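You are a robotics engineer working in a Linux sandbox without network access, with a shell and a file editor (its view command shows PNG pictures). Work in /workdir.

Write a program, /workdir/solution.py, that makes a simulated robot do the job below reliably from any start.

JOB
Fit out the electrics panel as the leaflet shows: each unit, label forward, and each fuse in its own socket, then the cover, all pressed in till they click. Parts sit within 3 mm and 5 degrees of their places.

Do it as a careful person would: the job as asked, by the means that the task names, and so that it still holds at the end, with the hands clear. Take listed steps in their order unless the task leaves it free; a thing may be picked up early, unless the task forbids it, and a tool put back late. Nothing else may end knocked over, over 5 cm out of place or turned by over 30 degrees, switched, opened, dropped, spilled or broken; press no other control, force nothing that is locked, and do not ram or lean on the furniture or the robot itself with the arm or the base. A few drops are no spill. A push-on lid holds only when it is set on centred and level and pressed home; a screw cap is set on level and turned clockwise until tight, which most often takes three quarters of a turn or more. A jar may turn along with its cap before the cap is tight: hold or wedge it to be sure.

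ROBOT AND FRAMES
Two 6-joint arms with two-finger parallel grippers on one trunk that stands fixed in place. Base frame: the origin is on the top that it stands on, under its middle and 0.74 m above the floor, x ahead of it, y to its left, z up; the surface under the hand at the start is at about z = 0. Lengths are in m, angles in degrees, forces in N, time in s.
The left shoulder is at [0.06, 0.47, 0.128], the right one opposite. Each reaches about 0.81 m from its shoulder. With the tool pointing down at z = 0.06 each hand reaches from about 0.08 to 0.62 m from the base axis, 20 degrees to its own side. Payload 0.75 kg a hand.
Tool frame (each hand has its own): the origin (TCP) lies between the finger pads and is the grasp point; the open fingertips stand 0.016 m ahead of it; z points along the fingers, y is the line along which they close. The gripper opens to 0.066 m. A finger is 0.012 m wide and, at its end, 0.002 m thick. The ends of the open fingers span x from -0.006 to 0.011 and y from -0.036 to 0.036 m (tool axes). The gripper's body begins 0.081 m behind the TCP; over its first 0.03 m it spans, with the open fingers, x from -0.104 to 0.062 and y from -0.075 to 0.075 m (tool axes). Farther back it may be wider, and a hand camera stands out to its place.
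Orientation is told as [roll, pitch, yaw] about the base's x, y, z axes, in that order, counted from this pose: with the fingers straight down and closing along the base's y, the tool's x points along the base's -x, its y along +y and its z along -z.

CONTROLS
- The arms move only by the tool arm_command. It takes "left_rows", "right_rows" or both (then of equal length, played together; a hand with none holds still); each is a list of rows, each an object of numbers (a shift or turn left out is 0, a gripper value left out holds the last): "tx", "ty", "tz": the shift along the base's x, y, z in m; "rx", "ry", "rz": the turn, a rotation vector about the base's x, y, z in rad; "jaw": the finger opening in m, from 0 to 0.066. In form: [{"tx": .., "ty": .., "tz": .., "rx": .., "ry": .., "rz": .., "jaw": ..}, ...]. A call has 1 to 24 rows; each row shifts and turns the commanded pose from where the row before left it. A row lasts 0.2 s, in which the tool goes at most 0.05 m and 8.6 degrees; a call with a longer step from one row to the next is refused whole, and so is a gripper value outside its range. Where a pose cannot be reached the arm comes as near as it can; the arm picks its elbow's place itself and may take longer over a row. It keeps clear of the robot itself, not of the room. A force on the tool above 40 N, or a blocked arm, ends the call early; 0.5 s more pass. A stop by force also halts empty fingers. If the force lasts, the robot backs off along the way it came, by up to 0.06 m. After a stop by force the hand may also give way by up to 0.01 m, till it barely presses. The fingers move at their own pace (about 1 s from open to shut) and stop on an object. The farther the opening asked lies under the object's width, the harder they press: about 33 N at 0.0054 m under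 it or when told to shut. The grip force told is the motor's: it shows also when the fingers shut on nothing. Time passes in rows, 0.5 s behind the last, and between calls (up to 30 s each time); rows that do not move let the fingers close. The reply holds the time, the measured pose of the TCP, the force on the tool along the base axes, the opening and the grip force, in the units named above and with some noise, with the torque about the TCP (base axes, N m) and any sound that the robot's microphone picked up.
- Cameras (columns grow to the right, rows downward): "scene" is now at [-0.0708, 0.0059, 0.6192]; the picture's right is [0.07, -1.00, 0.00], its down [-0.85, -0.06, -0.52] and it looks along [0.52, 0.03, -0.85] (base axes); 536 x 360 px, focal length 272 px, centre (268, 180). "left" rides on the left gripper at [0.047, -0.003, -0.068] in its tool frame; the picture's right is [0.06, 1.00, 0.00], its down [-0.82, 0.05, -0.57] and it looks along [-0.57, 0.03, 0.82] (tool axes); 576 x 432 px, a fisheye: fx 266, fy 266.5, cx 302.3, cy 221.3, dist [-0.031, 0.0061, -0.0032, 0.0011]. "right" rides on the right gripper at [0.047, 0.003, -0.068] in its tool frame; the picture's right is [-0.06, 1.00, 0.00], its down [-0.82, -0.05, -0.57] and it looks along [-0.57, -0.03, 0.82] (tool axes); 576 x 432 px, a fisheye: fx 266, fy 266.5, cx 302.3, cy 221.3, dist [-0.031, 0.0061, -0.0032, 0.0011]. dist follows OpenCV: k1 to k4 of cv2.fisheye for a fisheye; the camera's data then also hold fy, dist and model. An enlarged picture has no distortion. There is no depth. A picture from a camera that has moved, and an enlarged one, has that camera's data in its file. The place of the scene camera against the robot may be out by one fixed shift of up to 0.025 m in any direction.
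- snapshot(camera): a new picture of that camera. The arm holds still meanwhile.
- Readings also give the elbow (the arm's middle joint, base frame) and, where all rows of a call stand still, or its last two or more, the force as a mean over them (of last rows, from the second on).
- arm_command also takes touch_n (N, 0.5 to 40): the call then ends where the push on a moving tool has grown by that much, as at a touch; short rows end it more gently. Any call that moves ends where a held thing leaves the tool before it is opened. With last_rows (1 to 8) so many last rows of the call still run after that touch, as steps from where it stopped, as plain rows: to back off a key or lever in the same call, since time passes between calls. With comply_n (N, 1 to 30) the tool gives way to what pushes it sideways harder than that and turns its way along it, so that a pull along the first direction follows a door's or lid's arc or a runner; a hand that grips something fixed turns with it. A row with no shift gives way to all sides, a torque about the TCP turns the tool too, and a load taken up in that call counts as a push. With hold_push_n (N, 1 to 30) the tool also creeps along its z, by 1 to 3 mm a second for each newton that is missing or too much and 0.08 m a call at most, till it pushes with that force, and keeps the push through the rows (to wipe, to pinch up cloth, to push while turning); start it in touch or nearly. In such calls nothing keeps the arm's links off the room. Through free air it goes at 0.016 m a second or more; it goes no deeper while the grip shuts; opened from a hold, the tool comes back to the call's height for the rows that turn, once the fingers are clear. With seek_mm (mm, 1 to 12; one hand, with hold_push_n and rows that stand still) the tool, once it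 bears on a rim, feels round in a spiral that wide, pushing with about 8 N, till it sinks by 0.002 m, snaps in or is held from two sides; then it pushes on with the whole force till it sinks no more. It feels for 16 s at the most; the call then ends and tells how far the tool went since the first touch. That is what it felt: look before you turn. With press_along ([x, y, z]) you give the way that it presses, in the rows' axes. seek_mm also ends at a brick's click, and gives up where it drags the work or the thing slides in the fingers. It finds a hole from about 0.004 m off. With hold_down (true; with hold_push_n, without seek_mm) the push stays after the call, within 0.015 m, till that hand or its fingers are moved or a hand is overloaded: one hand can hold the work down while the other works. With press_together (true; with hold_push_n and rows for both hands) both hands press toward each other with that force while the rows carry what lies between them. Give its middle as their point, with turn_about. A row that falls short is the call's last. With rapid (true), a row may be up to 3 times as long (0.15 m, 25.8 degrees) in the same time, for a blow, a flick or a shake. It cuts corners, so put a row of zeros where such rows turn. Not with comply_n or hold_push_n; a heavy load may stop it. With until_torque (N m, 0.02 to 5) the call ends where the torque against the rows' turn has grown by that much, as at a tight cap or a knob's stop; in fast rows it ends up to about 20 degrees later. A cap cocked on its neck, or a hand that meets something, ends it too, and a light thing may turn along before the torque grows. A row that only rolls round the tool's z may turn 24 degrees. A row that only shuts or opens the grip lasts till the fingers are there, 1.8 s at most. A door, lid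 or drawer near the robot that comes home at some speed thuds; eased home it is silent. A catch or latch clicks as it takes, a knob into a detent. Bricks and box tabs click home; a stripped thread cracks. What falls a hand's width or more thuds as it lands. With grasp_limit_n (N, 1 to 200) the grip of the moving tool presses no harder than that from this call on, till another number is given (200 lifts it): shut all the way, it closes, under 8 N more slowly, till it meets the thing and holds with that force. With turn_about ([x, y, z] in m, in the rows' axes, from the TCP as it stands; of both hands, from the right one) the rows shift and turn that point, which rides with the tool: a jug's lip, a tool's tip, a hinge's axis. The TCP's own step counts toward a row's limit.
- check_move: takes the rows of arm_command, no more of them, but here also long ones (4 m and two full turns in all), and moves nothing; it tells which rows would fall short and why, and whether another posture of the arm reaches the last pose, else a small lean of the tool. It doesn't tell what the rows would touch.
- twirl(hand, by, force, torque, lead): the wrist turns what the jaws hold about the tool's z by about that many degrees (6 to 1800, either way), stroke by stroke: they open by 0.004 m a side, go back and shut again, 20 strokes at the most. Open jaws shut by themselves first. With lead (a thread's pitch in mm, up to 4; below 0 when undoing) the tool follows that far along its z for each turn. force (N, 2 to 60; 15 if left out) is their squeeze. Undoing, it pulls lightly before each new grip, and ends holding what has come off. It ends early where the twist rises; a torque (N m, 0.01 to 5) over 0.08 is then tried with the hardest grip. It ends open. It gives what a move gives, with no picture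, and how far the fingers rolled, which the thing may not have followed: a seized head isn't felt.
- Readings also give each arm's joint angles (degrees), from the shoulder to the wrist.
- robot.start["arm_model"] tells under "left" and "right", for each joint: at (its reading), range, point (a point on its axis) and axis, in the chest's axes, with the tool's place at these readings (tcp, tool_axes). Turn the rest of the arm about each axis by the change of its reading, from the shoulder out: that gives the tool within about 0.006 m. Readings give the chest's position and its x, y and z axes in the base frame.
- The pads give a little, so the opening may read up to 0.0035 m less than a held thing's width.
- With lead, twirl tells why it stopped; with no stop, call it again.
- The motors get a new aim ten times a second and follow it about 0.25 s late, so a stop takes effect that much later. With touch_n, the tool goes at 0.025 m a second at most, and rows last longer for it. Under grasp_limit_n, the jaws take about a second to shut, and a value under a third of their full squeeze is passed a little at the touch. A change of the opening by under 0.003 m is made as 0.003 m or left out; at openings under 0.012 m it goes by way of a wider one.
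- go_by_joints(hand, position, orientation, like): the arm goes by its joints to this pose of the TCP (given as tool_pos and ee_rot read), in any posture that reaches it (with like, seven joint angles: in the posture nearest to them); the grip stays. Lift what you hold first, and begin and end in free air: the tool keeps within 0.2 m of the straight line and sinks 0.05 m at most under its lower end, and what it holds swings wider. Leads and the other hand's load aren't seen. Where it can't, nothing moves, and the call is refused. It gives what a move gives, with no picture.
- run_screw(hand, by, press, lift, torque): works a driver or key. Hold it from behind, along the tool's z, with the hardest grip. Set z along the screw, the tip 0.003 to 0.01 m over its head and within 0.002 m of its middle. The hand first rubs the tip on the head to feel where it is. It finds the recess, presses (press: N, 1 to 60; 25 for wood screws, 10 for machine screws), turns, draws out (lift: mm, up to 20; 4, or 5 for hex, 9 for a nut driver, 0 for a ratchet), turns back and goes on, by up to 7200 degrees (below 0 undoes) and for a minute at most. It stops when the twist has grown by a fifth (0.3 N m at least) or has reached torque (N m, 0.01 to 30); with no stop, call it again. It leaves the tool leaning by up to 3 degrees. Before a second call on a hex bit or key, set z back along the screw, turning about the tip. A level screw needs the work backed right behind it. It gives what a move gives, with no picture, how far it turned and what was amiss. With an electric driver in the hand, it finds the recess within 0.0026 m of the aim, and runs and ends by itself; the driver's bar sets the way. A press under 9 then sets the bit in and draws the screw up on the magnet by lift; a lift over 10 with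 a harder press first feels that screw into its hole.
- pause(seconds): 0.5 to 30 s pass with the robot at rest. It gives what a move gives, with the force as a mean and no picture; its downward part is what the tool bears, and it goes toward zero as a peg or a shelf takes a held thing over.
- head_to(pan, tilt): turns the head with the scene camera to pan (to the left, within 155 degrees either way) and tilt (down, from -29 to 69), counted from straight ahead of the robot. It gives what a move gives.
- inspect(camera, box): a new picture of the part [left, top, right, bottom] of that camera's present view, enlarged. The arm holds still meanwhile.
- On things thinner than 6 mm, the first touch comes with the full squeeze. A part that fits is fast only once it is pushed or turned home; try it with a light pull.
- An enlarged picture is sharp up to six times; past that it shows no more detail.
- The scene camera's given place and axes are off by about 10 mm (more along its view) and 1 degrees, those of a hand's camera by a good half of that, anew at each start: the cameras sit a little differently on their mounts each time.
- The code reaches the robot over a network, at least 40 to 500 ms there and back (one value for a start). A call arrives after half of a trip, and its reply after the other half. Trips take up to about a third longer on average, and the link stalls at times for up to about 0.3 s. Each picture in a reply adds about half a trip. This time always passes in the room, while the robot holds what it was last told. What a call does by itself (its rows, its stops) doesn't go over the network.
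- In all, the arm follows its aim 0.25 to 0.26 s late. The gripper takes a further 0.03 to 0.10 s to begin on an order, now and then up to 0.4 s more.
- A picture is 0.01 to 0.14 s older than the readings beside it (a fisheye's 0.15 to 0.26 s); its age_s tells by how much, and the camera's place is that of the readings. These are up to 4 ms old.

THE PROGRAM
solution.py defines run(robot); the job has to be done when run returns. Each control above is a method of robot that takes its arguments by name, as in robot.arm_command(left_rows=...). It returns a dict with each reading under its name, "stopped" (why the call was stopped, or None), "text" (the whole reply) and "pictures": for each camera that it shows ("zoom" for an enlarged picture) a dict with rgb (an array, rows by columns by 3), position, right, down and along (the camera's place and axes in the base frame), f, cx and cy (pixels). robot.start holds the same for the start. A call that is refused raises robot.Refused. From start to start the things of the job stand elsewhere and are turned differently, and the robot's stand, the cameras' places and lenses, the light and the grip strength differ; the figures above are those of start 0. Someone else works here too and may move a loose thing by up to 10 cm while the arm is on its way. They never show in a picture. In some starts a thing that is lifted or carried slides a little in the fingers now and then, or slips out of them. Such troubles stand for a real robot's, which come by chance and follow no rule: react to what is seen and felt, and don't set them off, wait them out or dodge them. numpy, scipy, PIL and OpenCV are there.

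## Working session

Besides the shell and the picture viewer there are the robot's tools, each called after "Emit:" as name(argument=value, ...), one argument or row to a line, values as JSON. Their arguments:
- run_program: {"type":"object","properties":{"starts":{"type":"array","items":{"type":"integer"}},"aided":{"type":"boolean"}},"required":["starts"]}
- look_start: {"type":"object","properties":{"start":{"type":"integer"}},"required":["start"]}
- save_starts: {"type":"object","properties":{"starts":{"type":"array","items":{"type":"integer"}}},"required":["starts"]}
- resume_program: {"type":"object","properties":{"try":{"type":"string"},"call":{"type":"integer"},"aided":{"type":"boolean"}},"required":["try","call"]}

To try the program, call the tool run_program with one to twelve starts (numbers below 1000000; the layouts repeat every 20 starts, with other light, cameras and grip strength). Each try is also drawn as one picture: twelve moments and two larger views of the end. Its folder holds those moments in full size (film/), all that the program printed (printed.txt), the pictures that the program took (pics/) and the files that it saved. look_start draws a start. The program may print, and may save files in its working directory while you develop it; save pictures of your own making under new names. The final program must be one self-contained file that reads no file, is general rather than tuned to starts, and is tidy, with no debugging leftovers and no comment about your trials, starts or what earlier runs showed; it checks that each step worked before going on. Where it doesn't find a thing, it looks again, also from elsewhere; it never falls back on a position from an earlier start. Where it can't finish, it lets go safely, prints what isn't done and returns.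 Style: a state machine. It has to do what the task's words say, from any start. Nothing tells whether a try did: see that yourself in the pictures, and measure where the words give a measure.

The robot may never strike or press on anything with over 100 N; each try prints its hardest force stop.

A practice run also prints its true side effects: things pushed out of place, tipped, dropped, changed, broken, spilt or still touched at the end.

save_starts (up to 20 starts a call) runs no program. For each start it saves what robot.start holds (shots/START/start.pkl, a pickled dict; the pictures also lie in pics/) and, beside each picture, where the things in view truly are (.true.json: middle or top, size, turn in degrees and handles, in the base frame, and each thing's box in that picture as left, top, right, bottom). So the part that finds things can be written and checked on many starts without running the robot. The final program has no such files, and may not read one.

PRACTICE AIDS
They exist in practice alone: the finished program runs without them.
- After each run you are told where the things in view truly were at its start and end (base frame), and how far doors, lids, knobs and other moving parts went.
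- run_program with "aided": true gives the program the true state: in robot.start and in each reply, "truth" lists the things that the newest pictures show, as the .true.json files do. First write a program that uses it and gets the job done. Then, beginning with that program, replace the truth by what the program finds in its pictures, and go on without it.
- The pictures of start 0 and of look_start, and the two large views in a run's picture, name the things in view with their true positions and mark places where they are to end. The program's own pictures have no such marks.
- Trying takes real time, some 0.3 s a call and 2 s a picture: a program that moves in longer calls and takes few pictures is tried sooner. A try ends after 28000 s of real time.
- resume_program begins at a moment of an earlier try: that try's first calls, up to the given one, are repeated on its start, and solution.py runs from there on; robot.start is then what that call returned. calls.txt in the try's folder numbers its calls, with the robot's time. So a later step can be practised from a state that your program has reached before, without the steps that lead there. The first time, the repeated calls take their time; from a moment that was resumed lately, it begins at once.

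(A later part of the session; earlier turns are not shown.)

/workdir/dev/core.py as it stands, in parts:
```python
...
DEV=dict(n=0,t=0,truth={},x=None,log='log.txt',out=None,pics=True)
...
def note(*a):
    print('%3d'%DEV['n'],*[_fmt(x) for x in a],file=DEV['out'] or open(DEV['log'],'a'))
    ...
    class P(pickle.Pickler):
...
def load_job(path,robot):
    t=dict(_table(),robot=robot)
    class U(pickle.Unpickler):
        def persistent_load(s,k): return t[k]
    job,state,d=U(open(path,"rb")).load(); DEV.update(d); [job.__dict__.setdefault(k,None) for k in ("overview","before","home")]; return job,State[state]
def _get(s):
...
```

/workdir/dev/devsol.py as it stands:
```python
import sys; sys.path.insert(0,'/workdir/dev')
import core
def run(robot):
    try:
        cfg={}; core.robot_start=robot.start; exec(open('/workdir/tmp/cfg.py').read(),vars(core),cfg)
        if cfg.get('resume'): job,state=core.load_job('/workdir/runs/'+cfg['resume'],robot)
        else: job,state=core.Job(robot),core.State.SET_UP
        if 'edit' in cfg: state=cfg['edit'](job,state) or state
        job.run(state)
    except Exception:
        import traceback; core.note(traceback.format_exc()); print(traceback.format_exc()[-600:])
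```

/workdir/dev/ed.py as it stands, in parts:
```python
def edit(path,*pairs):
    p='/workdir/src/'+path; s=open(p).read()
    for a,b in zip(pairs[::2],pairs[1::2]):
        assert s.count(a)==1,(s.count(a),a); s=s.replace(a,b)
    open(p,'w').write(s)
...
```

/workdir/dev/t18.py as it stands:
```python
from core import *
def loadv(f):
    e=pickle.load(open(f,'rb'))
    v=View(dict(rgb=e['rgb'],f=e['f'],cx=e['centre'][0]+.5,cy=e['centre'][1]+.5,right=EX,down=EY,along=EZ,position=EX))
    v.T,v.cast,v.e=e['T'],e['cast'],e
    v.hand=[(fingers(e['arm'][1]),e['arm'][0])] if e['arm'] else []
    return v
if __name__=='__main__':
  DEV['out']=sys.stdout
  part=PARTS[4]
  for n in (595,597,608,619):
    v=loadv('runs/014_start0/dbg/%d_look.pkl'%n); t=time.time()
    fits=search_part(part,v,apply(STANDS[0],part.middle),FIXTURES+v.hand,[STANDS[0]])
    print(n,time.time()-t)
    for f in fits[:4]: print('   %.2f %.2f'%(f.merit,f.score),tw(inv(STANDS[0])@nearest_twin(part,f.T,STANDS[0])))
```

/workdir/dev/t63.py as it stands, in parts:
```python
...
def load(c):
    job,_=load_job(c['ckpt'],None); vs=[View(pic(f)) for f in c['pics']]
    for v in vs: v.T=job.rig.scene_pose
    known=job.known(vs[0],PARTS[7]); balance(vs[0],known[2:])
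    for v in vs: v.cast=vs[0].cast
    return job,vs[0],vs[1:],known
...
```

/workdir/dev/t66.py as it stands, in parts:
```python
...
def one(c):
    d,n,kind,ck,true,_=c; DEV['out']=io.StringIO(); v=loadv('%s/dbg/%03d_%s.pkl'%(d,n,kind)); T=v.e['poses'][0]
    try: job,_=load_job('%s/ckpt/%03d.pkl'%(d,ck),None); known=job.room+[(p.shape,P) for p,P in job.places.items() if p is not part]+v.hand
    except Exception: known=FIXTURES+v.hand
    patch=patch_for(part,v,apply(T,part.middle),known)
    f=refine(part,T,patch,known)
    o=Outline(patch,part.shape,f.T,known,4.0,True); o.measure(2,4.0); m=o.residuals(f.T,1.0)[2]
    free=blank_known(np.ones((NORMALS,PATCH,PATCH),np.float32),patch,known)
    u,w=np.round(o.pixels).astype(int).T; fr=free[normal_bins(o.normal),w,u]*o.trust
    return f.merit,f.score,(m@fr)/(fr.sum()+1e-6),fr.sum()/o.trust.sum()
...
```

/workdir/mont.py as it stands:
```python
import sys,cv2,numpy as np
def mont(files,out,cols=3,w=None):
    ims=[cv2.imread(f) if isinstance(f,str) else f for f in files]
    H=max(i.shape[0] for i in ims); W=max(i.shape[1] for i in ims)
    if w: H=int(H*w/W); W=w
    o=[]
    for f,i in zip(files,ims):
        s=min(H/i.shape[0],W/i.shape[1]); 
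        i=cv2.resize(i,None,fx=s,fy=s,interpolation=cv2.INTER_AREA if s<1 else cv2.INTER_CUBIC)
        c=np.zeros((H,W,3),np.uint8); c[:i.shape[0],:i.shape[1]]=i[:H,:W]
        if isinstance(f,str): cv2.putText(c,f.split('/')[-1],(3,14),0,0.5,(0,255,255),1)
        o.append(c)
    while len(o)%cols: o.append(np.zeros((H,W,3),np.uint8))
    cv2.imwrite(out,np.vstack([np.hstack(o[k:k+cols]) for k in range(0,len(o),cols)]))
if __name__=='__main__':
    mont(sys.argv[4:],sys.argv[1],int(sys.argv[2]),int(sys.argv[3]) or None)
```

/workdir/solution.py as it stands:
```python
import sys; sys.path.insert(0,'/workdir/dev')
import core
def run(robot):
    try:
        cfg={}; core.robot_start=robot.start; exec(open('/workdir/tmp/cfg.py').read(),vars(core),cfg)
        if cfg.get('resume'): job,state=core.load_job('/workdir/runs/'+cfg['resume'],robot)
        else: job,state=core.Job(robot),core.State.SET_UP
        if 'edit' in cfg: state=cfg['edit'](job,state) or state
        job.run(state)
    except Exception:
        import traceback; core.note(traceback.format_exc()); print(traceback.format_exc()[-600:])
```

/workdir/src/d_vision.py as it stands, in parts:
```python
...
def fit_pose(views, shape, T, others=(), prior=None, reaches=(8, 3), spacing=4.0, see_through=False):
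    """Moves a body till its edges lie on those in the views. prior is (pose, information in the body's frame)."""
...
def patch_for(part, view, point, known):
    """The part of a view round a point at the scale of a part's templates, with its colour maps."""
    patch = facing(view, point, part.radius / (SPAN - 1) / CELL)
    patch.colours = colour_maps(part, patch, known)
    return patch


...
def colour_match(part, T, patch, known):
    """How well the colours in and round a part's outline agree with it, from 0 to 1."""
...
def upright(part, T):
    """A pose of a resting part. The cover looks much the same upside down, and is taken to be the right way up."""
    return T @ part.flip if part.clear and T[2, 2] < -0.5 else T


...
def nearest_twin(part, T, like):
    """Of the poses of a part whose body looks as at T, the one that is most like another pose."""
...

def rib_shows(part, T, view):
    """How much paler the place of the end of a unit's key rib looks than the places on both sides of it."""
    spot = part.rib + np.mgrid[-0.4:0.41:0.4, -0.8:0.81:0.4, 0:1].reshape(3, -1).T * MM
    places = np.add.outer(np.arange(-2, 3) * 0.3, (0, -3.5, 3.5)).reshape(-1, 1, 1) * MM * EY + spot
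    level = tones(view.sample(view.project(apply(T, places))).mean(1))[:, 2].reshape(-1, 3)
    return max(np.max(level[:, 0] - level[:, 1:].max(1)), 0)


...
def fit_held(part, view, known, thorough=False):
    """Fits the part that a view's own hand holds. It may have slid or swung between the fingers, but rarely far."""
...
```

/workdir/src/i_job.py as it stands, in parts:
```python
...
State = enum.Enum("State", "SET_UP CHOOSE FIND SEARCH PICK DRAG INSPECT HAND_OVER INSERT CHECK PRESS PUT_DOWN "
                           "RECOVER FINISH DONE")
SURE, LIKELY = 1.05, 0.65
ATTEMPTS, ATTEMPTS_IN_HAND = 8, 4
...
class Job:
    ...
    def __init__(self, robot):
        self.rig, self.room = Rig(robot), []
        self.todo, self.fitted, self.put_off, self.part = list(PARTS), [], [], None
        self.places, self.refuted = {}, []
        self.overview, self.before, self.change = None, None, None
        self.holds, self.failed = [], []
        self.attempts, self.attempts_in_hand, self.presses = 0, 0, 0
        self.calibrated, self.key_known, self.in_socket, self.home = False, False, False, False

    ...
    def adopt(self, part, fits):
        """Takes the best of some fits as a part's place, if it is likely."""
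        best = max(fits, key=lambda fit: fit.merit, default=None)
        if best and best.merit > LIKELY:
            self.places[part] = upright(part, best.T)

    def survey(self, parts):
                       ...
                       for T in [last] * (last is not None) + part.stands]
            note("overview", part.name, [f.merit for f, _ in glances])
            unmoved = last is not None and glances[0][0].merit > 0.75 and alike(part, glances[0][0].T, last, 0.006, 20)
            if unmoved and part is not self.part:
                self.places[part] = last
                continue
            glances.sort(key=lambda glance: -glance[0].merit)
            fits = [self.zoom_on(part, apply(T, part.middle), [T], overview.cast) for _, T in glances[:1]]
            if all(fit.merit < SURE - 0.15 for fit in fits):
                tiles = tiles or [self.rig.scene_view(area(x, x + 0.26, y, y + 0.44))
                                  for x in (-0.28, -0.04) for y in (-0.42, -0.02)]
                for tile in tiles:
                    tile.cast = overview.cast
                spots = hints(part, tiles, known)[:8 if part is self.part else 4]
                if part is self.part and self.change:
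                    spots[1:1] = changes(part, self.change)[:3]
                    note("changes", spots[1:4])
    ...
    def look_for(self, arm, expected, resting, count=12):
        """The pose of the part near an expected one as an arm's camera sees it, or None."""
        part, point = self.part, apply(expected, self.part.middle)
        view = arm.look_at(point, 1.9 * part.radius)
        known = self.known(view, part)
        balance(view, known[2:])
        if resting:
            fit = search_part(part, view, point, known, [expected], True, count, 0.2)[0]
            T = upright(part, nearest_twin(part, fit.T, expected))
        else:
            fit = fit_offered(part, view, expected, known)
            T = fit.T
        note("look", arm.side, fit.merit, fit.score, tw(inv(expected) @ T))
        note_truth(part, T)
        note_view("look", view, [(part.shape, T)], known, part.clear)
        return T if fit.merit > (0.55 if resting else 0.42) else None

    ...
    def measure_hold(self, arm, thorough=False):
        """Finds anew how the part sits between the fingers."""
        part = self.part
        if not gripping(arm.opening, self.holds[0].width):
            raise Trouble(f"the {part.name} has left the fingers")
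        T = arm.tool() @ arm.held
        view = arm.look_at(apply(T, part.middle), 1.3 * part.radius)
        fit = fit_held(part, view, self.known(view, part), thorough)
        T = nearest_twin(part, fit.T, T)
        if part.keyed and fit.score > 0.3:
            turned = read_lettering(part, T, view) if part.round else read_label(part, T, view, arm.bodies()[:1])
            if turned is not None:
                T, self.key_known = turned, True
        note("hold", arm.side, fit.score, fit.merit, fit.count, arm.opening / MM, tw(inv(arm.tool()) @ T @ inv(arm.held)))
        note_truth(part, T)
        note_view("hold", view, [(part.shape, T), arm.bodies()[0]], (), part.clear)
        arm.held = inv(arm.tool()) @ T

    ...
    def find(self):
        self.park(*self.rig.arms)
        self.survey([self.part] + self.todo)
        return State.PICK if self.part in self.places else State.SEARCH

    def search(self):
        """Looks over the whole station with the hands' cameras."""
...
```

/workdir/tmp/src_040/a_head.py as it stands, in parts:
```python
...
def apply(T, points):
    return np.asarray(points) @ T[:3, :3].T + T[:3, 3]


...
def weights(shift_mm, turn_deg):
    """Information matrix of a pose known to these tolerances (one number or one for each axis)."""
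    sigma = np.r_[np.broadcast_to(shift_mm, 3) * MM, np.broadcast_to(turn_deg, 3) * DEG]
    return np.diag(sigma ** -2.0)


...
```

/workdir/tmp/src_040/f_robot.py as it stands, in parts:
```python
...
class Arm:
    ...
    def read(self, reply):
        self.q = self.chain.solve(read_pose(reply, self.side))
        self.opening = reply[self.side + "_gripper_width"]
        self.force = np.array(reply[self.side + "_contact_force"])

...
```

```bash
cd /workdir/dev; python - <<'E'
from ed import *
edit('i_job.py','self.places, self.refuted = {}, []','self.places, self.merits, self.refuted = {}, {}, []',
'''        """Takes the best of some fits as a part's place, if it is likely."""
        best = max(fits, key=lambda fit: fit.merit, default=None)
        if best and best.merit > LIKELY:
            self.places[part] = upright(part, best.T)
''','''        """Takes the best of some fits as a part's place, if it is likely and better than the one that it has."""
        best = max(fits, key=lambda fit: fit.merit, default=None)
        if best and best.merit > (self.merits[part] if part in self.places else LIKELY):
            self.places[part], self.merits[part] = upright(part, best.T), best.merit
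''',
'''        return State.PICK if self.part in self.places else State.SEARCH
''','''        # A doubtful place is given two attempts before the hands' cameras look for a better one.
        if self.part in self.places and (self.merits[self.part] > GOOD or self.attempts % 3 < 2):
            return State.PICK
        return State.SEARCH
''','SURE, LIKELY = 1.05, 0.65','SURE, GOOD, LIKELY = 1.05, 0.9, 0.65','fit.merit < SURE - 0.15 for','fit.merit < GOOD for')
E
cd ..; sed -i 's/\[job.__dict__.setdefault(k,None) for k in ("overview","before","home")\];/[job.__dict__.setdefault(k,None) for k in ("overview","before","home")]; job.__dict__.setdefault("merits",{});/' dev/core.py; sed -n 174,470p runs/040_start325/log.txt | grep -v "creep\|slid?" | cut -c1-140
```

```text
144 ===== PICK voltage regulator 280.20 real 645
144 plan voltage regulator 2.75 4 0.25 -0.30 [0.00 0.00] ((left [0.00 0.50 0.87] [1.00 0.00 0.00] [0.00 0.00 32]) (right [0.00 0.00 -1.00] [
147 look left 0.73 0.61 [0.17 1.00 1.09 2.58 0.04 0.83]
147    truth  voltage regulator est-true [-0.36 -0.14 12] tilt 176.9/3 yaw -79.7/-170 true-seat [-67 240 -27]
149 look left 0.55 0.38 [-0.11 -1.95 2.84 -2.79 0.17 -0.10]
149    truth  voltage regulator est-true [0.46 0.03 9.38] tilt 179.6/3 yaw -79.6/-170 true-seat [-67 240 -27]
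159 grasp left 23.10 24.00 [0.27 0.04 1.24 -0.06 -0.21 -0.21]
160 ===== INSPECT voltage regulator 403.60 real 676
161 label [0.00 0.00]
161 hold left 0.62 0.63 408.20 23.10 [-1.95 -0.00 -2.90 0.57 2.68 0.12]
161    truth  voltage regulator est-true [-0.19 -0.03 13] tilt 177.0/3 yaw -80.1/-170 true-seat [-67 241 18]
163 label [0.00 0.00]
163 hold left 0.55 0.53 378.20 23.10 [-0.01 0.14 -0.03 -0.33 -0.04 -0.33]
163    truth  voltage regulator est-true [0.67 -0.58 12] tilt 174.0/6 yaw -82.0/-172 true-seat [-181 84 51]
164 key voltage regulator [0.05 -0.05] [0.00 0.00]
164 show 0.84 0.05 [0.06 -2.04 1.56 -0.25 0.03 -0.07]
164    truth  voltage regulator est-true [2.41 0.64 9.93] tilt 173.8/6 yaw -81.9/-172 true-seat [-181 83 51]
166 label [0.00 0.00]
166 hold left 0.66 0.73 378.20 23.10 [-0.20 0.10 0.10 0.03 0.09 -0.22]
166    truth  voltage regulator est-true [5.73 7.04 8.79] tilt 135.2/45 yaw -45.6/-146 true-seat [-184 -63 53]
167 key voltage regulator [0.25 -0.25] [0.04 0.00]
167 show 0.59 0.25 [0.92 -1.83 1.26 0.23 -0.24 0.57]
167    truth  voltage regulator est-true [6.95 6.55 5.72] tilt 135.5/45 yaw -46.2/-146 true-seat [-184 -63 54]
167 plan voltage regulator 2.39 3 0.00 -0.30 [0.00 0.00] ((left [0.01 0.54 0.84] [1.00 0.00 -0.01] [-0.13 0.72 37]) (right [0.00 0.00 -1.00]
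167 ===== HAND_OVER voltage regulator 415.30 real 711
170 label [0.00 0.00]
170 hold left 0.44 0.46 379.20 23.10 [-0.04 -0.06 0.49 0.33 0.21 0.24]
170    truth  voltage regulator est-true [-5.95 9.32 -4.04] tilt 76.7/103 yaw -142.6/-75 true-seat [-133 -64 64]
172 look right 0.53 0.60 [1.82 -2.71 0.18 -0.01 0.14 -0.12]
172    truth  voltage regulator est-true [-7.52 8.68 -3.21] tilt 76.7/103 yaw -142.7/-75 true-seat [-133 -64 66]
174 look right 0.57 0.60 [0.24 -0.70 -0.15 -0.26 -0.18 0.02]
174    truth  voltage regulator est-true [-6.78 8.83 -2.67] tilt 77.0/103 yaw -142.5/-75 true-seat [-134 -64 66]
183 grasp right 43.00 44.00 [0.88 0.90 -0.33 0.15 0.02 -0.30]
187 ===== INSPECT voltage regulator 463.90 real 758
188 label [0.00 0.00]
188 hold right 0.56 0.55 535.80 43.00 [0.08 0.02 -0.32 0.17 -0.39 0.20]
188    truth  voltage regulator est-true [-6.58 9.40 -2.87] tilt 76.5/103 yaw -143.0/-74 true-seat [-134 -65 67]
188 plan voltage regulator -0.30 1 0.00 -0.30 [0.00] ((right [0.01 -0.00 -1.00] [0.01 -1.00 0.00] [0.89 0.00 32]))
188 ===== INSERT voltage regulator 463.90 real 762
191 label [0.00 0.00]
191 hold right 0.49 0.43 520.00 43.00 [-0.33 -0.03 0.34 0.05 -0.02 0.14]
191    truth  voltage regulator est-true [-0.70 -0.90 -13] tilt 0.2/180 yaw 0.1/90 true-seat [-1.42 0.00 56]
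192 seat 0.71 617.40 [-0.37 -0.73 -0.79 0.03 0.04 0.08]
192 align [-1.87 -0.14 44 0.00 0.15 0.04]
194 label [0.00 0.00]
194 hold right 0.45 0.38 534.00 43.00 [-0.01 0.01 0.04 -0.04 0.00 -0.04]
194    truth  voltage regulator est-true [-0.42 -0.79 -13] tilt 0.2/180 yaw 0.3/90 true-seat [0.58 -2.00 34]
195 seat 0.70 478.70 [-0.23 -1.16 -0.24 -0.03 0.12 0.01]
195 align [0.33 -1.74 22 -0.19 -0.11 0.25]
199    push [0.00 0.00 0.00] [1.20 0.80 -1.60] 0.00
200    push [0.20 0.30 0.20] [-1.70 -1.80 -2.10] 0.10
201    push [0.01 -0.00 0.21] [-2.60 -7.10 -2.30] 0.10
202    push [0.19 0.11 -0.60] [-0.10 -0.80 0.20] 0.17
203    push [-0.50 -0.31 -2.29] [-0.90 -0.90 1.10] 0.24
204    push [-0.41 -0.53 -7.78] [-3.00 -5.50 2.30] 0.81
205    push [-0.43 -0.62 -8.10] [-0.40 -0.60 12] 0.36
206    push [-0.43 -0.61 -8.19] [1.80 1.70 18] 0.22
207    push [-0.43 -0.61 -8.29] [-2.00 -3.30 16] 0.22
208    push [-0.43 -0.70 -8.28] [-2.20 -3.70 19] 0.20
209    push [-0.43 -0.70 -8.28] [-3.80 -5.60 20] 0.23
210    push [-0.42 -0.70 -8.37] [-7.00 -9.50 21] 0.32
211    push [-0.42 -0.60 -8.47] [-1.50 -1.10 27] 0.32
212    push [-0.42 -0.60 -8.57] [-0.20 0.10 30] 0.32
215    sought [-6.60 -13 10] (the right tool went since the first touch: [-0.0077, 0.0045, -0.0005])
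216    TEXT stopped in row 3 (right hand): the force on the tool changed by as much as was asked; the commanded pose now lies on the row's l
216    touched [-5.50 -8.30 -1.80]
216    in? False [-7.98 3.82 0.45 1.16 -1.18 -0.18]
217    truth  voltage regulator est-true [-0.27 0.14 -15] tilt 1.6/180 yaw -0.2/90 true-seat [-8.42 2.00 15]
217 TROUBLE the voltage regulator missed its socket
217 ===== RECOVER voltage regulator 517.20 real 823
219 ===== INSPECT voltage regulator 521.30 real 825
221 label [0.00 0.00]
221 hold right 0.55 0.49 542.60 43.20 [0.13 -0.23 -1.78 -0.93 -1.31 -0.25]
221    truth  voltage regulator est-true [-2.72 -0.42 -13] tilt 12.2/168 yaw 14.4/104 true-seat [-137 14 73]
224 label [0.00 0.00]
224 hold right 0.52 0.53 539.40 43.20 [0.11 0.00 -0.07 -0.14 0.16 -0.05]
224    truth  voltage regulator est-true [-7.44 7.81 6.70] tilt 121.1/59 yaw 166.9/54 true-seat [-172 -64 164]
225 key voltage regulator [-0.12 0.12] [0.01 0.07]
225 show 0.69 0.12 [0.68 1.16 3.02 0.23 -0.24 180]
225    truth  voltage regulator est-true [-5.55 6.91 4.12] tilt 121.2/59 yaw -12.6/54 true-seat [-172 -64 164]
227 label [0.00 0.00]
227 hold right 0.53 0.53 536.20 43.20 [-0.05 -0.03 -0.06 0.20 -0.20 -0.16]
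227    truth  voltage regulator est-true [-6.35 8.64 5.90] tilt 119.4/61 yaw -154.3/81 true-seat [-133 -65 163]
228 key voltage regulator [-0.23 0.23] [0.59 0.70]
228 show 0.80 0.23 [-0.40 -0.41 1.28 0.27 0.11 180]
228    truth  voltage regulator est-true [-5.50 6.64 5.64] tilt 119.5/61 yaw 25.7/81 true-seat [-133 -64 163]
228 plan voltage regulator -0.29 1 0.00 -0.29 [0.00] ((right [-0.03 -0.01 -1.00] [-0.00 1.00 -0.01] [-1.37 0.09 31]))
228 ===== INSERT voltage regulator 542.60 real 862
231 label [0.00 0.00]
231 hold right 0.55 0.55 593.20 43.20 [0.10 0.06 0.10 -0.06 0.18 0.22]
231    truth  voltage regulator est-true [1.38 0.01 -14] tilt 0.3/180 yaw -0.4/-90 true-seat [-1.42 2.00 54]
232 seat 0.78 861.80 [0.30 -0.16 -0.68 0.02 0.06 0.02]
232 align [-0.43 2.32 41 0.30 0.04 -0.43]
234 label [0.00 0.00]
234 hold right 0.52 0.55 591.40 43.20 [-0.01 0.01 0.02 0.02 0.01 -0.02]
234    truth  voltage regulator est-true [1.50 -0.55 -13] tilt 0.1/180 yaw 0.3/-90 true-seat [-0.42 0.00 32]
235 seat 0.80 810.00 [0.37 -0.66 -1.46 -0.05 0.12 -0.03]
235 align [0.69 0.08 20 0.02 -0.17 0.35]
243    push [0.00 0.00 0.00] [3.30 5.50 0.50] 0.00
244    push [-0.10 0.10 -0.10] [3.70 5.80 1.20] 0.00
245    push [0.20 -0.50 -1.98] [2.10 4.50 1.10] 0.14
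246    push [0.09 -1.10 -5.07] [2.20 4.50 2.20] 0.14
247    push [0.19 -1.09 -5.77] [4.00 6.10 13] 0.20
248    push [0.19 -1.09 -5.77] [1.40 1.80 14] 0.35
249    push [0.28 -1.09 -5.78] [0.40 -0.10 12] 0.26
250    push [0.28 -1.10 -5.90] [1.20 1.40 18] 0.15
251    push [0.27 -1.10 -5.91] [0.90 1.20 19] 0.23
252    push [0.28 -1.10 -6.00] [-3.70 -5.90 18] 0.15
253    push [0.28 -1.00 -6.00] [-2.20 -1.00 22] 0.15
254    push [0.27 -1.00 -6.10] [-2.70 -4.50 22] 0.15
255    push [0.27 -1.00 -6.30] [2.50 5.00 31] 0.15
256    push [-0.01 -0.89 -6.76] [0.50 0.80 28] 0.30
259    sought [-5.80 -12 9.90] (the right tool went since the first touch: [-0.0088, 0.0022, -0.0007])
260    TEXT stopped in row 3 (right hand): the force on the tool changed by as much as was asked; the commanded pose now lies on the row's l
260    touched [3.80 7.60 6.60]
260    in? False [-7.43 3.83 -1.11 1.65 -1.64 0.02]
261    truth  voltage regulator est-true [0.67 -0.55 -15] tilt 2.2/180 yaw -0.0/-90 true-seat [-8.42 3.00 12]
261 TROUBLE the voltage regulator missed its socket
261 ===== RECOVER voltage regulator 600.60 real 925
263 ===== INSPECT voltage regulator 604.80 real 928
265 label [0.00 0.00]
265 hold right 0.60 0.67 598.00 43.00 [-0.22 0.32 -1.41 1.46 1.38 0.01]
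265    truth  voltage regulator est-true [-1.68 -0.58 -13] tilt 12.4/167 yaw 13.8/-77 true-seat [-139 13 76]
268 label [0.00 0.00]
268 hold right 0.55 0.69 586.40 43.00 [0.12 -0.04 0.00 0.05 0.03 -0.10]
268    truth  voltage regulator est-true [-7.58 7.34 6.45] tilt 120.9/59 yaw 167.8/-126 true-seat [-173 7.00 164]
269 key voltage regulator [-0.02 0.02] [0.00 0.07]
269 show 0.74 0.02 [-0.70 1.49 2.65 0.27 -0.01 180]
269    truth  voltage regulator est-true [-4.90 7.77 5.05] tilt 121.1/59 yaw -11.8/-126 true-seat [-173 6.00 164]
271 label [0.00 0.00]
271 hold right 0.49 0.63 588.40 43.00 [0.13 0.04 -0.18 -0.03 -0.01 0.14]
271    truth  voltage regulator est-true [-8.21 7.18 5.92] tilt 119.2/61 yaw -154.3/-99 true-seat [-131 7.00 165]
272 key voltage regulator [0.05 -0.05] [0.00 0.00]
272 show 0.76 0.05 [-1.65 0.68 2.39 0.11 -0.10 0.30]
272    truth  voltage regulator est-true [-5.37 7.72 5.08] tilt 119.0/61 yaw -154.4/-99 true-seat [-131 6.00 165]
275 label [0.00 0.00]
275 hold right 0.47 0.58 588.40 43.00 [-0.12 0.02 0.11 -0.00 0.13 -0.01]
275    truth  voltage regulator est-true [-7.70 8.68 5.41] tilt 117.1/63 yaw 53.8/-180 true-seat [-132 -65 169]
276 key voltage regulator [-0.23 0.23] [0.00 0.47]
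276 show 0.63 0.23 [1.79 0.43 3.10 0.15 -0.25 180]
276    truth  voltage regulator est-true [-4.66 7.99 3.42] tilt 117.3/63 yaw -126.1/-180 true-seat [-132 -65 169]
276 plan voltage regulator -0.30 1 0.00 -0.30 [0.00] ((right [0.00 -0.01 -1.00] [0.01 -1.00 0.01] [1.01 0.01 29]))
276 ===== INSERT voltage regulator 638.00 real 975
279 label [0.00 0.00]
279 hold right 0.47 0.40 532.60 43.00 [-0.21 -0.03 0.17 0.02 -0.24 -0.10]
279    truth  voltage regulator est-true [-0.39 0.02 -13] tilt 0.5/180 yaw -0.1/90 true-seat [-0.42 1.00 53]
280 seat 0.70 583.90 [-0.08 0.05 -0.35 0.06 0.11 0.09]
280 align [-1.02 1.01 40 -0.07 0.35 -0.20]
282 label [0.00 0.00]
282 hold right 0.45 0.40 534.00 43.00 [0.02 0.00 0.05 -0.01 0.03 -0.02]
282    truth  voltage regulator est-true [-0.11 0.00 -13] tilt 0.3/180 yaw -0.0/90 true-seat [0.58 1.00 35]
283 seat 0.70 476.50 [0.12 0.14 0.13 0.05 0.11 0.03]
283 align [0.29 1.00 22 0.22 -0.08 -0.04]
288    push [0.00 0.00 0.00] [-1.90 -2.80 -2.10] 0.00
289    push [0.20 0.30 -0.00] [1.70 1.60 0.80] 0.00
290    push [0.29 0.40 -0.01] [-0.70 0.20 -0.20] 0.10
291    push [0.49 0.31 -0.30] [-1.90 -3.70 -0.40] 0.14
292    push [-0.10 -0.52 -4.38] [-1.70 -3.90 -1.50] 0.54
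293    push [-0.52 -1.32 -9.37] [2.20 4.30 11] 0.54
294    push [-0.52 -1.31 -9.47] [1.80 2.20 17] 0.42
295    push [-0.42 -1.21 -9.57] [-1.00 -1.30 18] 0.42
296    push [-0.42 -1.21 -9.77] [1.30 0.90 21] 0.42
297    push [-0.42 -1.21 -9.77] [-5.40 -8.50 19] 0.42
298    push [-0.42 -1.21 -9.87] [-0.10 0.20 26] 0.42
299    push [-0.53 -1.21 -9.88] [-3.80 -4.60 24] 0.32
300    push [-0.34 -1.01 -11] [0.90 1.00 28] 0.33
301    push [-0.34 -0.90 -12] [-2.80 -3.30 27] 0.31
304    sought [-8.10 -7.30 11] (the right tool went since the first touch: [-0.0042, 0.008, -0.0006])
305    TEXT stopped in row 3 (right hand): the force on the tool changed by as much as was asked; the commanded pose now lies on the row's l
305    touched [2.20 2.90 3.20]
305    in? False [-3.13 7.91 -4.79 1.53 -0.80 0.32]
306    truth  voltage regulator est-true [0.09 -0.66 -17] tilt 1.7/180 yaw 0.3/90 true-seat [-3.42 8.00 12]
306 TROUBLE the voltage regulator missed its socket
306 ===== RECOVER voltage regulator 694.00 real 1035
308 ===== INSPECT voltage regulator 698.20 real 1039
310 label [0.00 0.00]
310 hold right 0.54 0.48 559.00 43.20 [-0.02 -0.34 -3.58 -1.33 -1.11 0.07]
310    truth  voltage regulator est-true [-2.55 -0.07 -13] tilt 11.9/168 yaw 13.9/103 true-seat [-137 14 76]
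313 label [0.00 0.00]
313 hold right 0.49 0.49 542.20 43.20 [0.10 -0.02 -0.04 -0.16 0.13 -0.01]
313    truth  voltage regulator est-true [-6.91 8.03 7.49] tilt 121.2/59 yaw 166.7/53 true-seat [-172 -65 165]
314 key voltage regulator [-0.10 0.10] [0.00 0.00]
314 show 0.67 0.10 [1.35 1.51 3.54 0.21 -0.15 180]
314    truth  voltage regulator est-true [-4.87 7.18 3.99] tilt 121.3/59 yaw -13.0/53 true-seat [-172 -65 165]
316 label [0.00 0.00]
316 hold right 0.54 0.54 542.60 43.20 [-0.07 -0.05 -0.06 0.32 -0.32 -0.05]
316    truth  voltage regulator est-true [-7.27 7.65 6.20] tilt 119.2/61 yaw -154.1/81 true-seat [-132 -64 163]
317 key voltage regulator [-0.09 0.09] [0.61 0.61]
317 show 0.80 0.09 [-1.16 -0.36 1.27 0.43 -0.33 180]
317    truth  voltage regulator est-true [-5.86 6.88 6.32] tilt 119.2/61 yaw 25.8/81 true-seat [-132 -64 163]
319 label [0.00 0.00]
319 hold right 0.53 0.55 545.00 43.00 [0.18 0.12 -0.18 -0.27 0.29 -0.19]
319    truth  voltage regulator est-true [-6.72 10 3.51] tilt 105.1/75 yaw -138.8/171 true-seat [-133 -66 110]
320 key voltage regulator [-0.00 0.00] [0.00 0.00]
320 show 0.56 0.00 [2.53 -3.00 -2.35 -0.35 -0.06 -179]
320    truth  voltage regulator est-true [-9.14 9.88 7.54] tilt 105.1/75 yaw 40.8/171 true-seat [-133 -66 110]
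322 label [0.00 0.00]
322 hold right 0.62 0.68 537.20 43.00 [-0.21 0.02 0.25 0.15 0.01 0.34]
322    truth  voltage regulator est-true [-8.21 8.65 5.46] tilt 115.8/64 yaw -101.2/-152 true-seat [-172 -65 168]
323 key voltage regulator [0.13 -0.13] [0.00 0.00]
323 show 0.69 0.13 [-0.45 -1.08 2.48 -0.48 -0.31 -0.22]
323    truth  voltage regulator est-true [-5.96 7.73 4.33] tilt 116.3/64 yaw -100.6/-152 true-seat [-172 -65 168]
323 TROUBLE the key of the voltage regulator doesn't show
323 ===== RECOVER voltage regulator 733.00 real 1088
323 ===== PUT_DOWN voltage regulator 733.00 real 1088
334 ===== RECOVER voltage regulator 756.60 real 1102
334 ===== FIND voltage regulator 756.60 real 1102
336 overview voltage regulator (0.61)
337 zoom voltage regulator 1.12 [1.58 -151 38]
337    truth  voltage regulator est-true [2.08 -0.90 -2.30] tilt 179.9/180 yaw 120.2/-150 true-seat [-30 -136 -27]
337 overview starter relay (0.92)
337 overview flasher relay (0.91)
337 overview red fuse (1.07 1.10 0.17 0.20)
337 overview blue fuse (0.96 0.07 0.97 0.07)
337 overview yellow fuse (0.85 0.21 0.18 0.86)
337 overview fuse cover (0.71)
338 zoom fuse cover 0.74 [-96 -238 58]
338    truth  fuse cover est-true [59 -189 37] tilt 97.3/21 yaw 179.3/-106 true-seat [-133 -13 -36]
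343 zoom fuse cover 0.60 [-67 180 34]
343    truth  fuse cover est-true [89 229 13] tilt 66.0/21 yaw 2.4/-106 true-seat [-133 -13 -36]
344 zoom fuse cover 0.72 [-96 -239 62]
344    truth  fuse cover est-true [59 -190 41] tilt 83.2/21 yaw -7.2/-106 true-seat [-133 -13 -36]
345 zoom fuse cover 0.67 [-122 104 60]
345    truth  fuse cover est-true [34 153 39] tilt 69.5/21 yaw -91.6/-106 true-seat [-133 -13 -36]
346 zoom fuse cover 0.69 [-133 -95 56]
346    truth  fuse cover est-true [23 -46 35] tilt 72.5/21 yaw 41.7/-106 true-seat [-133 -13 -36]
346 ===== PICK voltage regulator 760.60 real 1140
346 plan voltage regulator 3.11 12 0.26 0.06 [0.11 0.00] ((left [-0.50 0.00 0.87] [0.00 1.00 0.00] [0.00 0.00 25]) (right [0.00 0.26 -0.97] 
349 look left 1.11 0.78 [0.75 -1.05 1.49 -0.19 -0.49 -0.24]
349    truth  voltage regulator est-true [0.98 -0.94 -1.73] tilt 179.5/180 yaw 120.4/-150 true-seat [-30 -136 -27]
351 look left 1.07 0.76 [0.01 0.29 -0.24 -0.01 0.32 -0.02]
351    truth  voltage regulator est-true [1.15 -0.65 -1.50] tilt 179.8/180 yaw 120.5/-150 true-seat [-30 -136 -27]
360 grasp left 43.00 44.00 [0.36 0.66 -0.24 0.07 -0.70 0.32]
361 ===== INSPECT voltage regulator 812.90 real 1163
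362 label [0.00 -1.00]
362 hold left 0.74 0.81 599.10 43.00 [-0.17 0.17 -0.58 0.23 -0.13 0.09]
362    truth  voltage regulator est-true [0.85 -0.63 -0.56] tilt 179.6/180 yaw 120.0/-150 true-seat [-29 -136 20]
362 plan voltage regulator 2.48 6 0.00 -0.30 [0.00 0.00] ((left [-0.51 0.00 0.86] [-0.00 1.00 -0.00] [0.16 -0.12 26]) (right [0.00 -0.00 -1.
362 ===== HAND_OVER voltage regulator 812.90 real 1167
```

```bash
cd /workdir; D=runs/040_start325/dbg; python mont.py tmp/m.png 4 450 $D/129_zoom.jpg $D/147_look.jpg $D/149_look.jpg $D/161_hold.jpg $D/164_show.jpg $D/167_show.jpg $D/172_look.jpg $D/188_hold.jpg $D/221_hold.jpg $D/225_show.jpg $D/228_show.jpg $D/323_show.jpg
```

```text
(no output)
```

View /workdir/tmp/m.png

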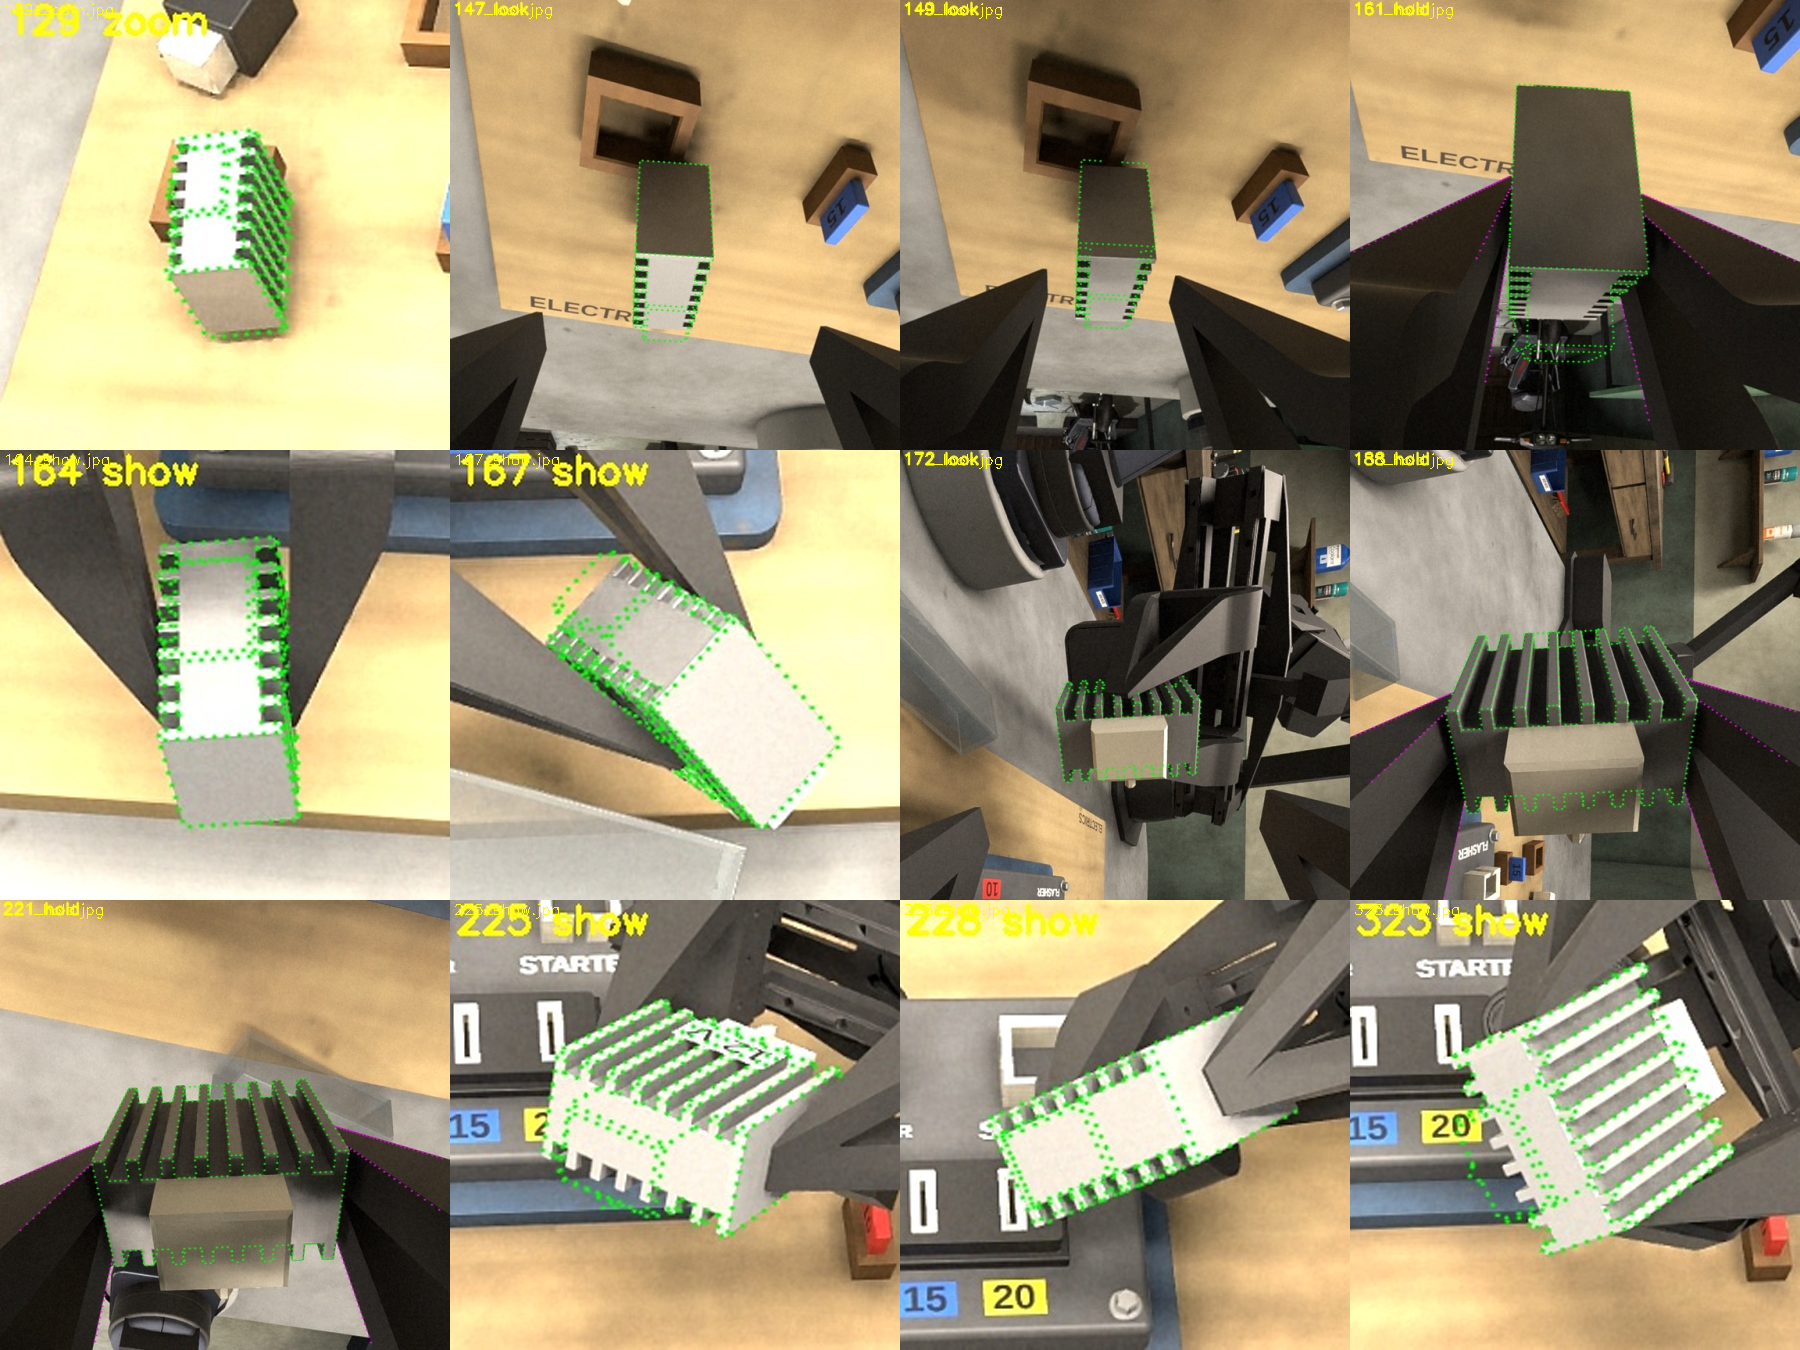

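```bash
cd /workdir; export OMP_NUM_THREADS=1 OPENBLAS_NUM_THREADS=1; cat > dev/t67.py <<'E'
# in-hand and close looks at units: merit of the pose as fitted against its flip
from t18 import *
import glob,io,core,re
from multiprocessing import Pool
cv2.setNumThreads(1)
def cases():
    out=[]
    for d in sorted(glob.glob('runs/0[34]*_start*')):
        if not os.path.exists(d+'/log.txt'): continue
        L=open(d+'/log.txt').read().split('\n'); state=None
        for l,nx in zip(L,L[1:]):
            w=l.split()
            if len(w)>2 and w[1]=='=====': state,ck,pn,k=w[2],int(w[0]),' '.join(w[3:5]),0
            if len(w)>2 and w[1] in('hold',) and 'truth' in nx and state in('INSPECT','HAND_OVER','INSERT'):
                p=[i for i,q in enumerate(PARTS[:4]) if q.name==pn]; k+=1
                if p and (k==1 or '325' in d): out.append((d,int(w[0]),w[1],p[0],state,re.search(r'tilt (\S+)',nx).group(1)))
    return out
def one(c):
    d,n,kind,p,state,_=c; part=PARTS[p]; DEV['out']=io.StringIO(); v=loadv('%s/dbg/%03d_%s.pkl'%(d,n,kind)); T=v.e['poses'][0]
    known=FIXTURES+v.hand
    patch=patch_for(part,v,apply(T,part.middle),known)
    def m(P):
        f=fit_pose([v],part.shape,P,known,(P,weights(1,1)),(4,3),4.0)
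        return f.score,colour_match(part,f.T,patch,known)
    tws=part.twins[::3] if part.round else part.twins
    a=max((m(T@t) for t in tws),key=sum); b=max((m(T@part.flip@t) for t in tws),key=sum)
    return (*a,*b)
if __name__=='__main__':
    cs=cases()
    with Pool(2) as P: R=np.array(P.map(one,cs,4))
    pickle.dump((cs,R),open('tmp/t67.pkl','wb'))
    dm=R[:,2]+R[:,3]-R[:,0]-R[:,1]
    for p in range(4): print(PARTS[p].name,np.percentile(dm[[c[3]==p for c in cs]],[0,10,50,90,100]),sum(c[3]==p for c in cs))
    for c,r,x in zip(cs,R,dm):
        if x>0.0 or ('325' in c[0] and c[3]==1): print(c[0][5:],c[1],c[3],c[4],c[5],r,'%.2f'%x)
E
time python dev/t67.py
```

```text
ignition unit [-0.53 -0.37 -0.14 -0.04  0.02] 113
voltage regulator [-0.41 -0.26 -0.18  0.08  0.33] 145
starter relay [-0.59 -0.35 -0.23 -0.09  0.01] 122
flasher relay [-0.62 -0.54 -0.41 -0.23 -0.03] 111
030_start2 66 0 INSPECT 89.9/90 [0.56 0.47 0.49 0.54] 0.01
030_start8 224 1 INSPECT 16.4/38 [0.26 0.02 0.2  0.12] 0.03
039_start310 210 2 HAND_OVER 24.5/23 [0.46 0.13 0.46 0.14] 0.01
039_start315 165 1 HAND_OVER 20.9/21 [ 0.69 -0.03  0.57  0.08] 0.00
039_start318 136 1 HAND_OVER 23.2/24 [ 0.69 -0.04  0.56  0.12] 0.03
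039_start322 67 0 INSPECT 89.4/90 [0.42 0.34 0.36 0.42] 0.02
040_start325 161 1 INSPECT 177.0/3 [0.64 0.04 0.8  0.02] 0.12
040_start325 163 1 INSPECT 174.0/6 [ 0.57 -0.02  0.73 -0.08] 0.10
040_start325 166 1 INSPECT 135.2/45 [ 0.69  0.08  0.87 -0.03] 0.08
040_start325 170 1 HAND_OVER 76.7/103 [0.44 0.02 0.58 0.02] 0.14
040_start325 188 1 INSPECT 76.5/103 [ 0.57 -0.01  0.61  0.03] 0.08
040_start325 191 1 INSERT 0.2/180 [ 0.48 -0.06  0.5  -0.05] 0.03
040_start325 194 1 INSERT 0.2/180 [ 0.45 -0.07  0.48 -0.06] 0.05
040_start325 221 1 INSPECT 12.2/168 [ 0.54 -0.06  0.55 -0.08] -0.02
040_start325 224 1 INSPECT 121.1/59 [0.52 0.01 0.56 0.04] 0.07
040_start325 227 1 INSPECT 119.4/61 [0.53 0.01 0.61 0.02] 0.10
040_start325 231 1 INSERT 0.3/180 [ 0.62 -0.01  0.66  0.06] 0.12
040_start325 234 1 INSERT 0.1/180 [0.59 0.02 0.64 0.07] 0.10
040_start325 265 1 INSPECT 12.4/167 [0.69 0.04 0.78 0.28] 0.33
040_start325 268 1 INSPECT 120.9/59 [0.55 0.15 0.76 0.16] 0.23
040_start325 271 1 INSPECT 119.2/61 [0.51 0.14 0.7  0.09] 0.15
040_start325 275 1 INSPECT 117.1/63 [0.57 0.05 0.71 0.09] 0.18
040_start325 279 1 INSERT 0.5/180 [ 0.47 -0.06  0.5  -0.05] 0.04
040_start325 282 1 INSERT 0.3/180 [ 0.45 -0.06  0.48 -0.04] 0.05
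040_start325 310 1 INSPECT 11.9/168 [ 0.54 -0.05  0.53 -0.09] -0.05
040_start325 313 1 INSPECT 121.2/59 [0.48 0.01 0.54 0.05] 0.10
040_start325 316 1 INSPECT 119.2/61 [0.54 0.01 0.62 0.02] 0.09
040_start325 319 1 INSPECT 105.1/75 [0.55 0.03 0.63 0.03] 0.09
040_start325 322 1 INSPECT 115.8/64 [0.56 0.13 0.7  0.1 ] 0.11
040_start325 362 1 INSPECT 179.6/180 [0.74 0.08 0.65 0.02] -0.16
040_start325 365 1 HAND_OVER 68.0/68 [ 0.81  0.12  0.66 -0.03] -0.30
040_start325 384 1 INSPECT 67.8/68 [0.71 0.01 0.45 0.05] -0.21
040_start325 387 1 INSERT 0.3/1 [0.74 0.06 0.47 0.1 ] -0.23
040_start325 390 1 INSERT 0.2/0 [0.73 0.05 0.47 0.09] -0.23
040_start329 188 1 INSPECT 85.2/85 [ 0.59 -0.01  0.55  0.05] 0.01
real	1m6.025s
user	2m3.211s
sys	0m5.984s
```

```bash
cd /workdir; export OMP_NUM_THREADS=1 OPENBLAS_NUM_THREADS=1; cat > tmp/x.py <<'E'
import pickle,numpy as np,sys
np.set_printoptions(precision=2,suppress=True)
cs,R=pickle.load(open('tmp/t67.pkl','rb')); dm=R[:,2]-R[:,0]
bad=np.array(['325' in c[0] and c[3]==1 and c[1]<330 for c in cs])
for p in range(4): print(p,np.percentile(dm[np.array([c[3]==p for c in cs])&~bad],[0,10,50,90,99,100]))
print(dm[bad])
for c,r,x,b in zip(cs,R,dm,bad):
    if x>0.02 and not b: print(c,r)
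E
python tmp/x.py; sed -i "s/w\[1\] in('hold',)/w[1] in(sys.argv[1],)/; s/state in('INSPECT','HAND_OVER','INSERT')/state in('INSPECT','HAND_OVER','INSERT','PICK')/; s/(k==1 or '325' in d)/(k<=2 or '325' in d)/" dev/t67.py; python dev/t67.py look >/dev/null; python tmp/x.py
```

```text
0 [-0.28 -0.21 -0.17 -0.07 -0.01  0.02]
1 [-0.33 -0.26 -0.15 -0.06 -0.02 -0.01]
2 [-0.36 -0.26 -0.2  -0.12 -0.03  0.  ]
3 [-0.58 -0.47 -0.38 -0.23 -0.07 -0.04]
[ 0.15  0.15  0.19  0.15  0.04  0.02  0.03  0.    0.04  0.09  0.04  0.05
  0.09  0.21  0.19  0.15  0.03  0.03 -0.01  0.06  0.08  0.08  0.15]
0 [-0.29 -0.25 -0.19 -0.11 -0.07  0.04]
1 [-0.31 -0.27 -0.15 -0.1  -0.04 -0.01]
2 [-0.38 -0.25 -0.2  -0.13 -0.09 -0.02]
3 [-0.43 -0.38 -0.29 -0.22 -0.11 -0.02]
[0.21 0.06 0.11 0.12]
('runs/040_start329', 55, 'look', 0, 'PICK', '90.1/90') [0.3  0.57 0.34 0.35]
```

```bash
cd /workdir/dev; python - <<'E'
from ed import *
edit('d_vision.py','''def rib_shows(part, T, view):''','''def upended(part, T, view, known):
    """Whether the edges in a view show that a unit's plug is at the other end than at T."""
    scores = [max(fit_pose([view], part.shape, P @ twin, known, (P @ twin, weights(1, 1)), (4, 3)).score
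                  for twin in part.twins[:2]) for P in (T, T @ part.flip)]
    note("   upended?", scores)
    return scores[1] > scores[0] + 0.08


def rib_shows(part, T, view):''')
edit('i_job.py','''            T = upright(part, nearest_twin(part, fit.T, expected))
''','''            T = upright(part, nearest_twin(part, fit.T, expected))
            if part.keyed and upended(part, T, view, known):
                T = T @ part.flip
''','''        fit = fit_held(part, view, self.known(view, part), thorough)
        T = nearest_twin(part, fit.T, T)
''','''        known = self.known(view, part)
        fit = fit_held(part, view, known, thorough)
        T = nearest_twin(part, fit.T, T)
        if part.keyed and upended(part, T, view, known):
            T, self.key_known = T @ part.flip, False
''')
E
cd ..; sed -i 's/tws=part.twins\[::3\] if part.round else part.twins/tws=part.twins[:2]/' dev/t67.py; export OMP_NUM_THREADS=1 OPENBLAS_NUM_THREADS=1; python dev/t67.py look >/dev/null; python tmp/x.py;  python dev/t67.py hold >/dev/null; python tmp/x.py
```

```text
0 [-0.29 -0.25 -0.19 -0.11 -0.07  0.04]
1 [-0.31 -0.27 -0.15 -0.1  -0.04 -0.01]
2 [-0.3  -0.26 -0.21 -0.13 -0.07 -0.02]
3 [-0.42 -0.38 -0.29 -0.22 -0.09 -0.02]
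[0.21 0.06 0.11 0.12]
('runs/040_start329', 55, 'look', 0, 'PICK', '90.1/90') [0.3  0.57 0.34 0.35]
0 [-0.28 -0.22 -0.17 -0.09 -0.01  0.02]
1 [-0.33 -0.26 -0.18 -0.06 -0.03 -0.01]
2 [-0.3  -0.26 -0.2  -0.12 -0.01  0.01]
3 [-0.58 -0.47 -0.38 -0.23 -0.06  0.01]
[ 0.15  0.15  0.19  0.15  0.04  0.02  0.03  0.    0.04  0.09  0.04  0.05
  0.09  0.21  0.19  0.15  0.03  0.03 -0.01  0.06  0.08  0.08  0.15]
```

```bash
cd /workdir; cp dev/devsol.py solution.py; cat tmp/cfg.py; rm -rf tmp/src_041; cp -r src tmp/src_041
```

```text
(no output)
```

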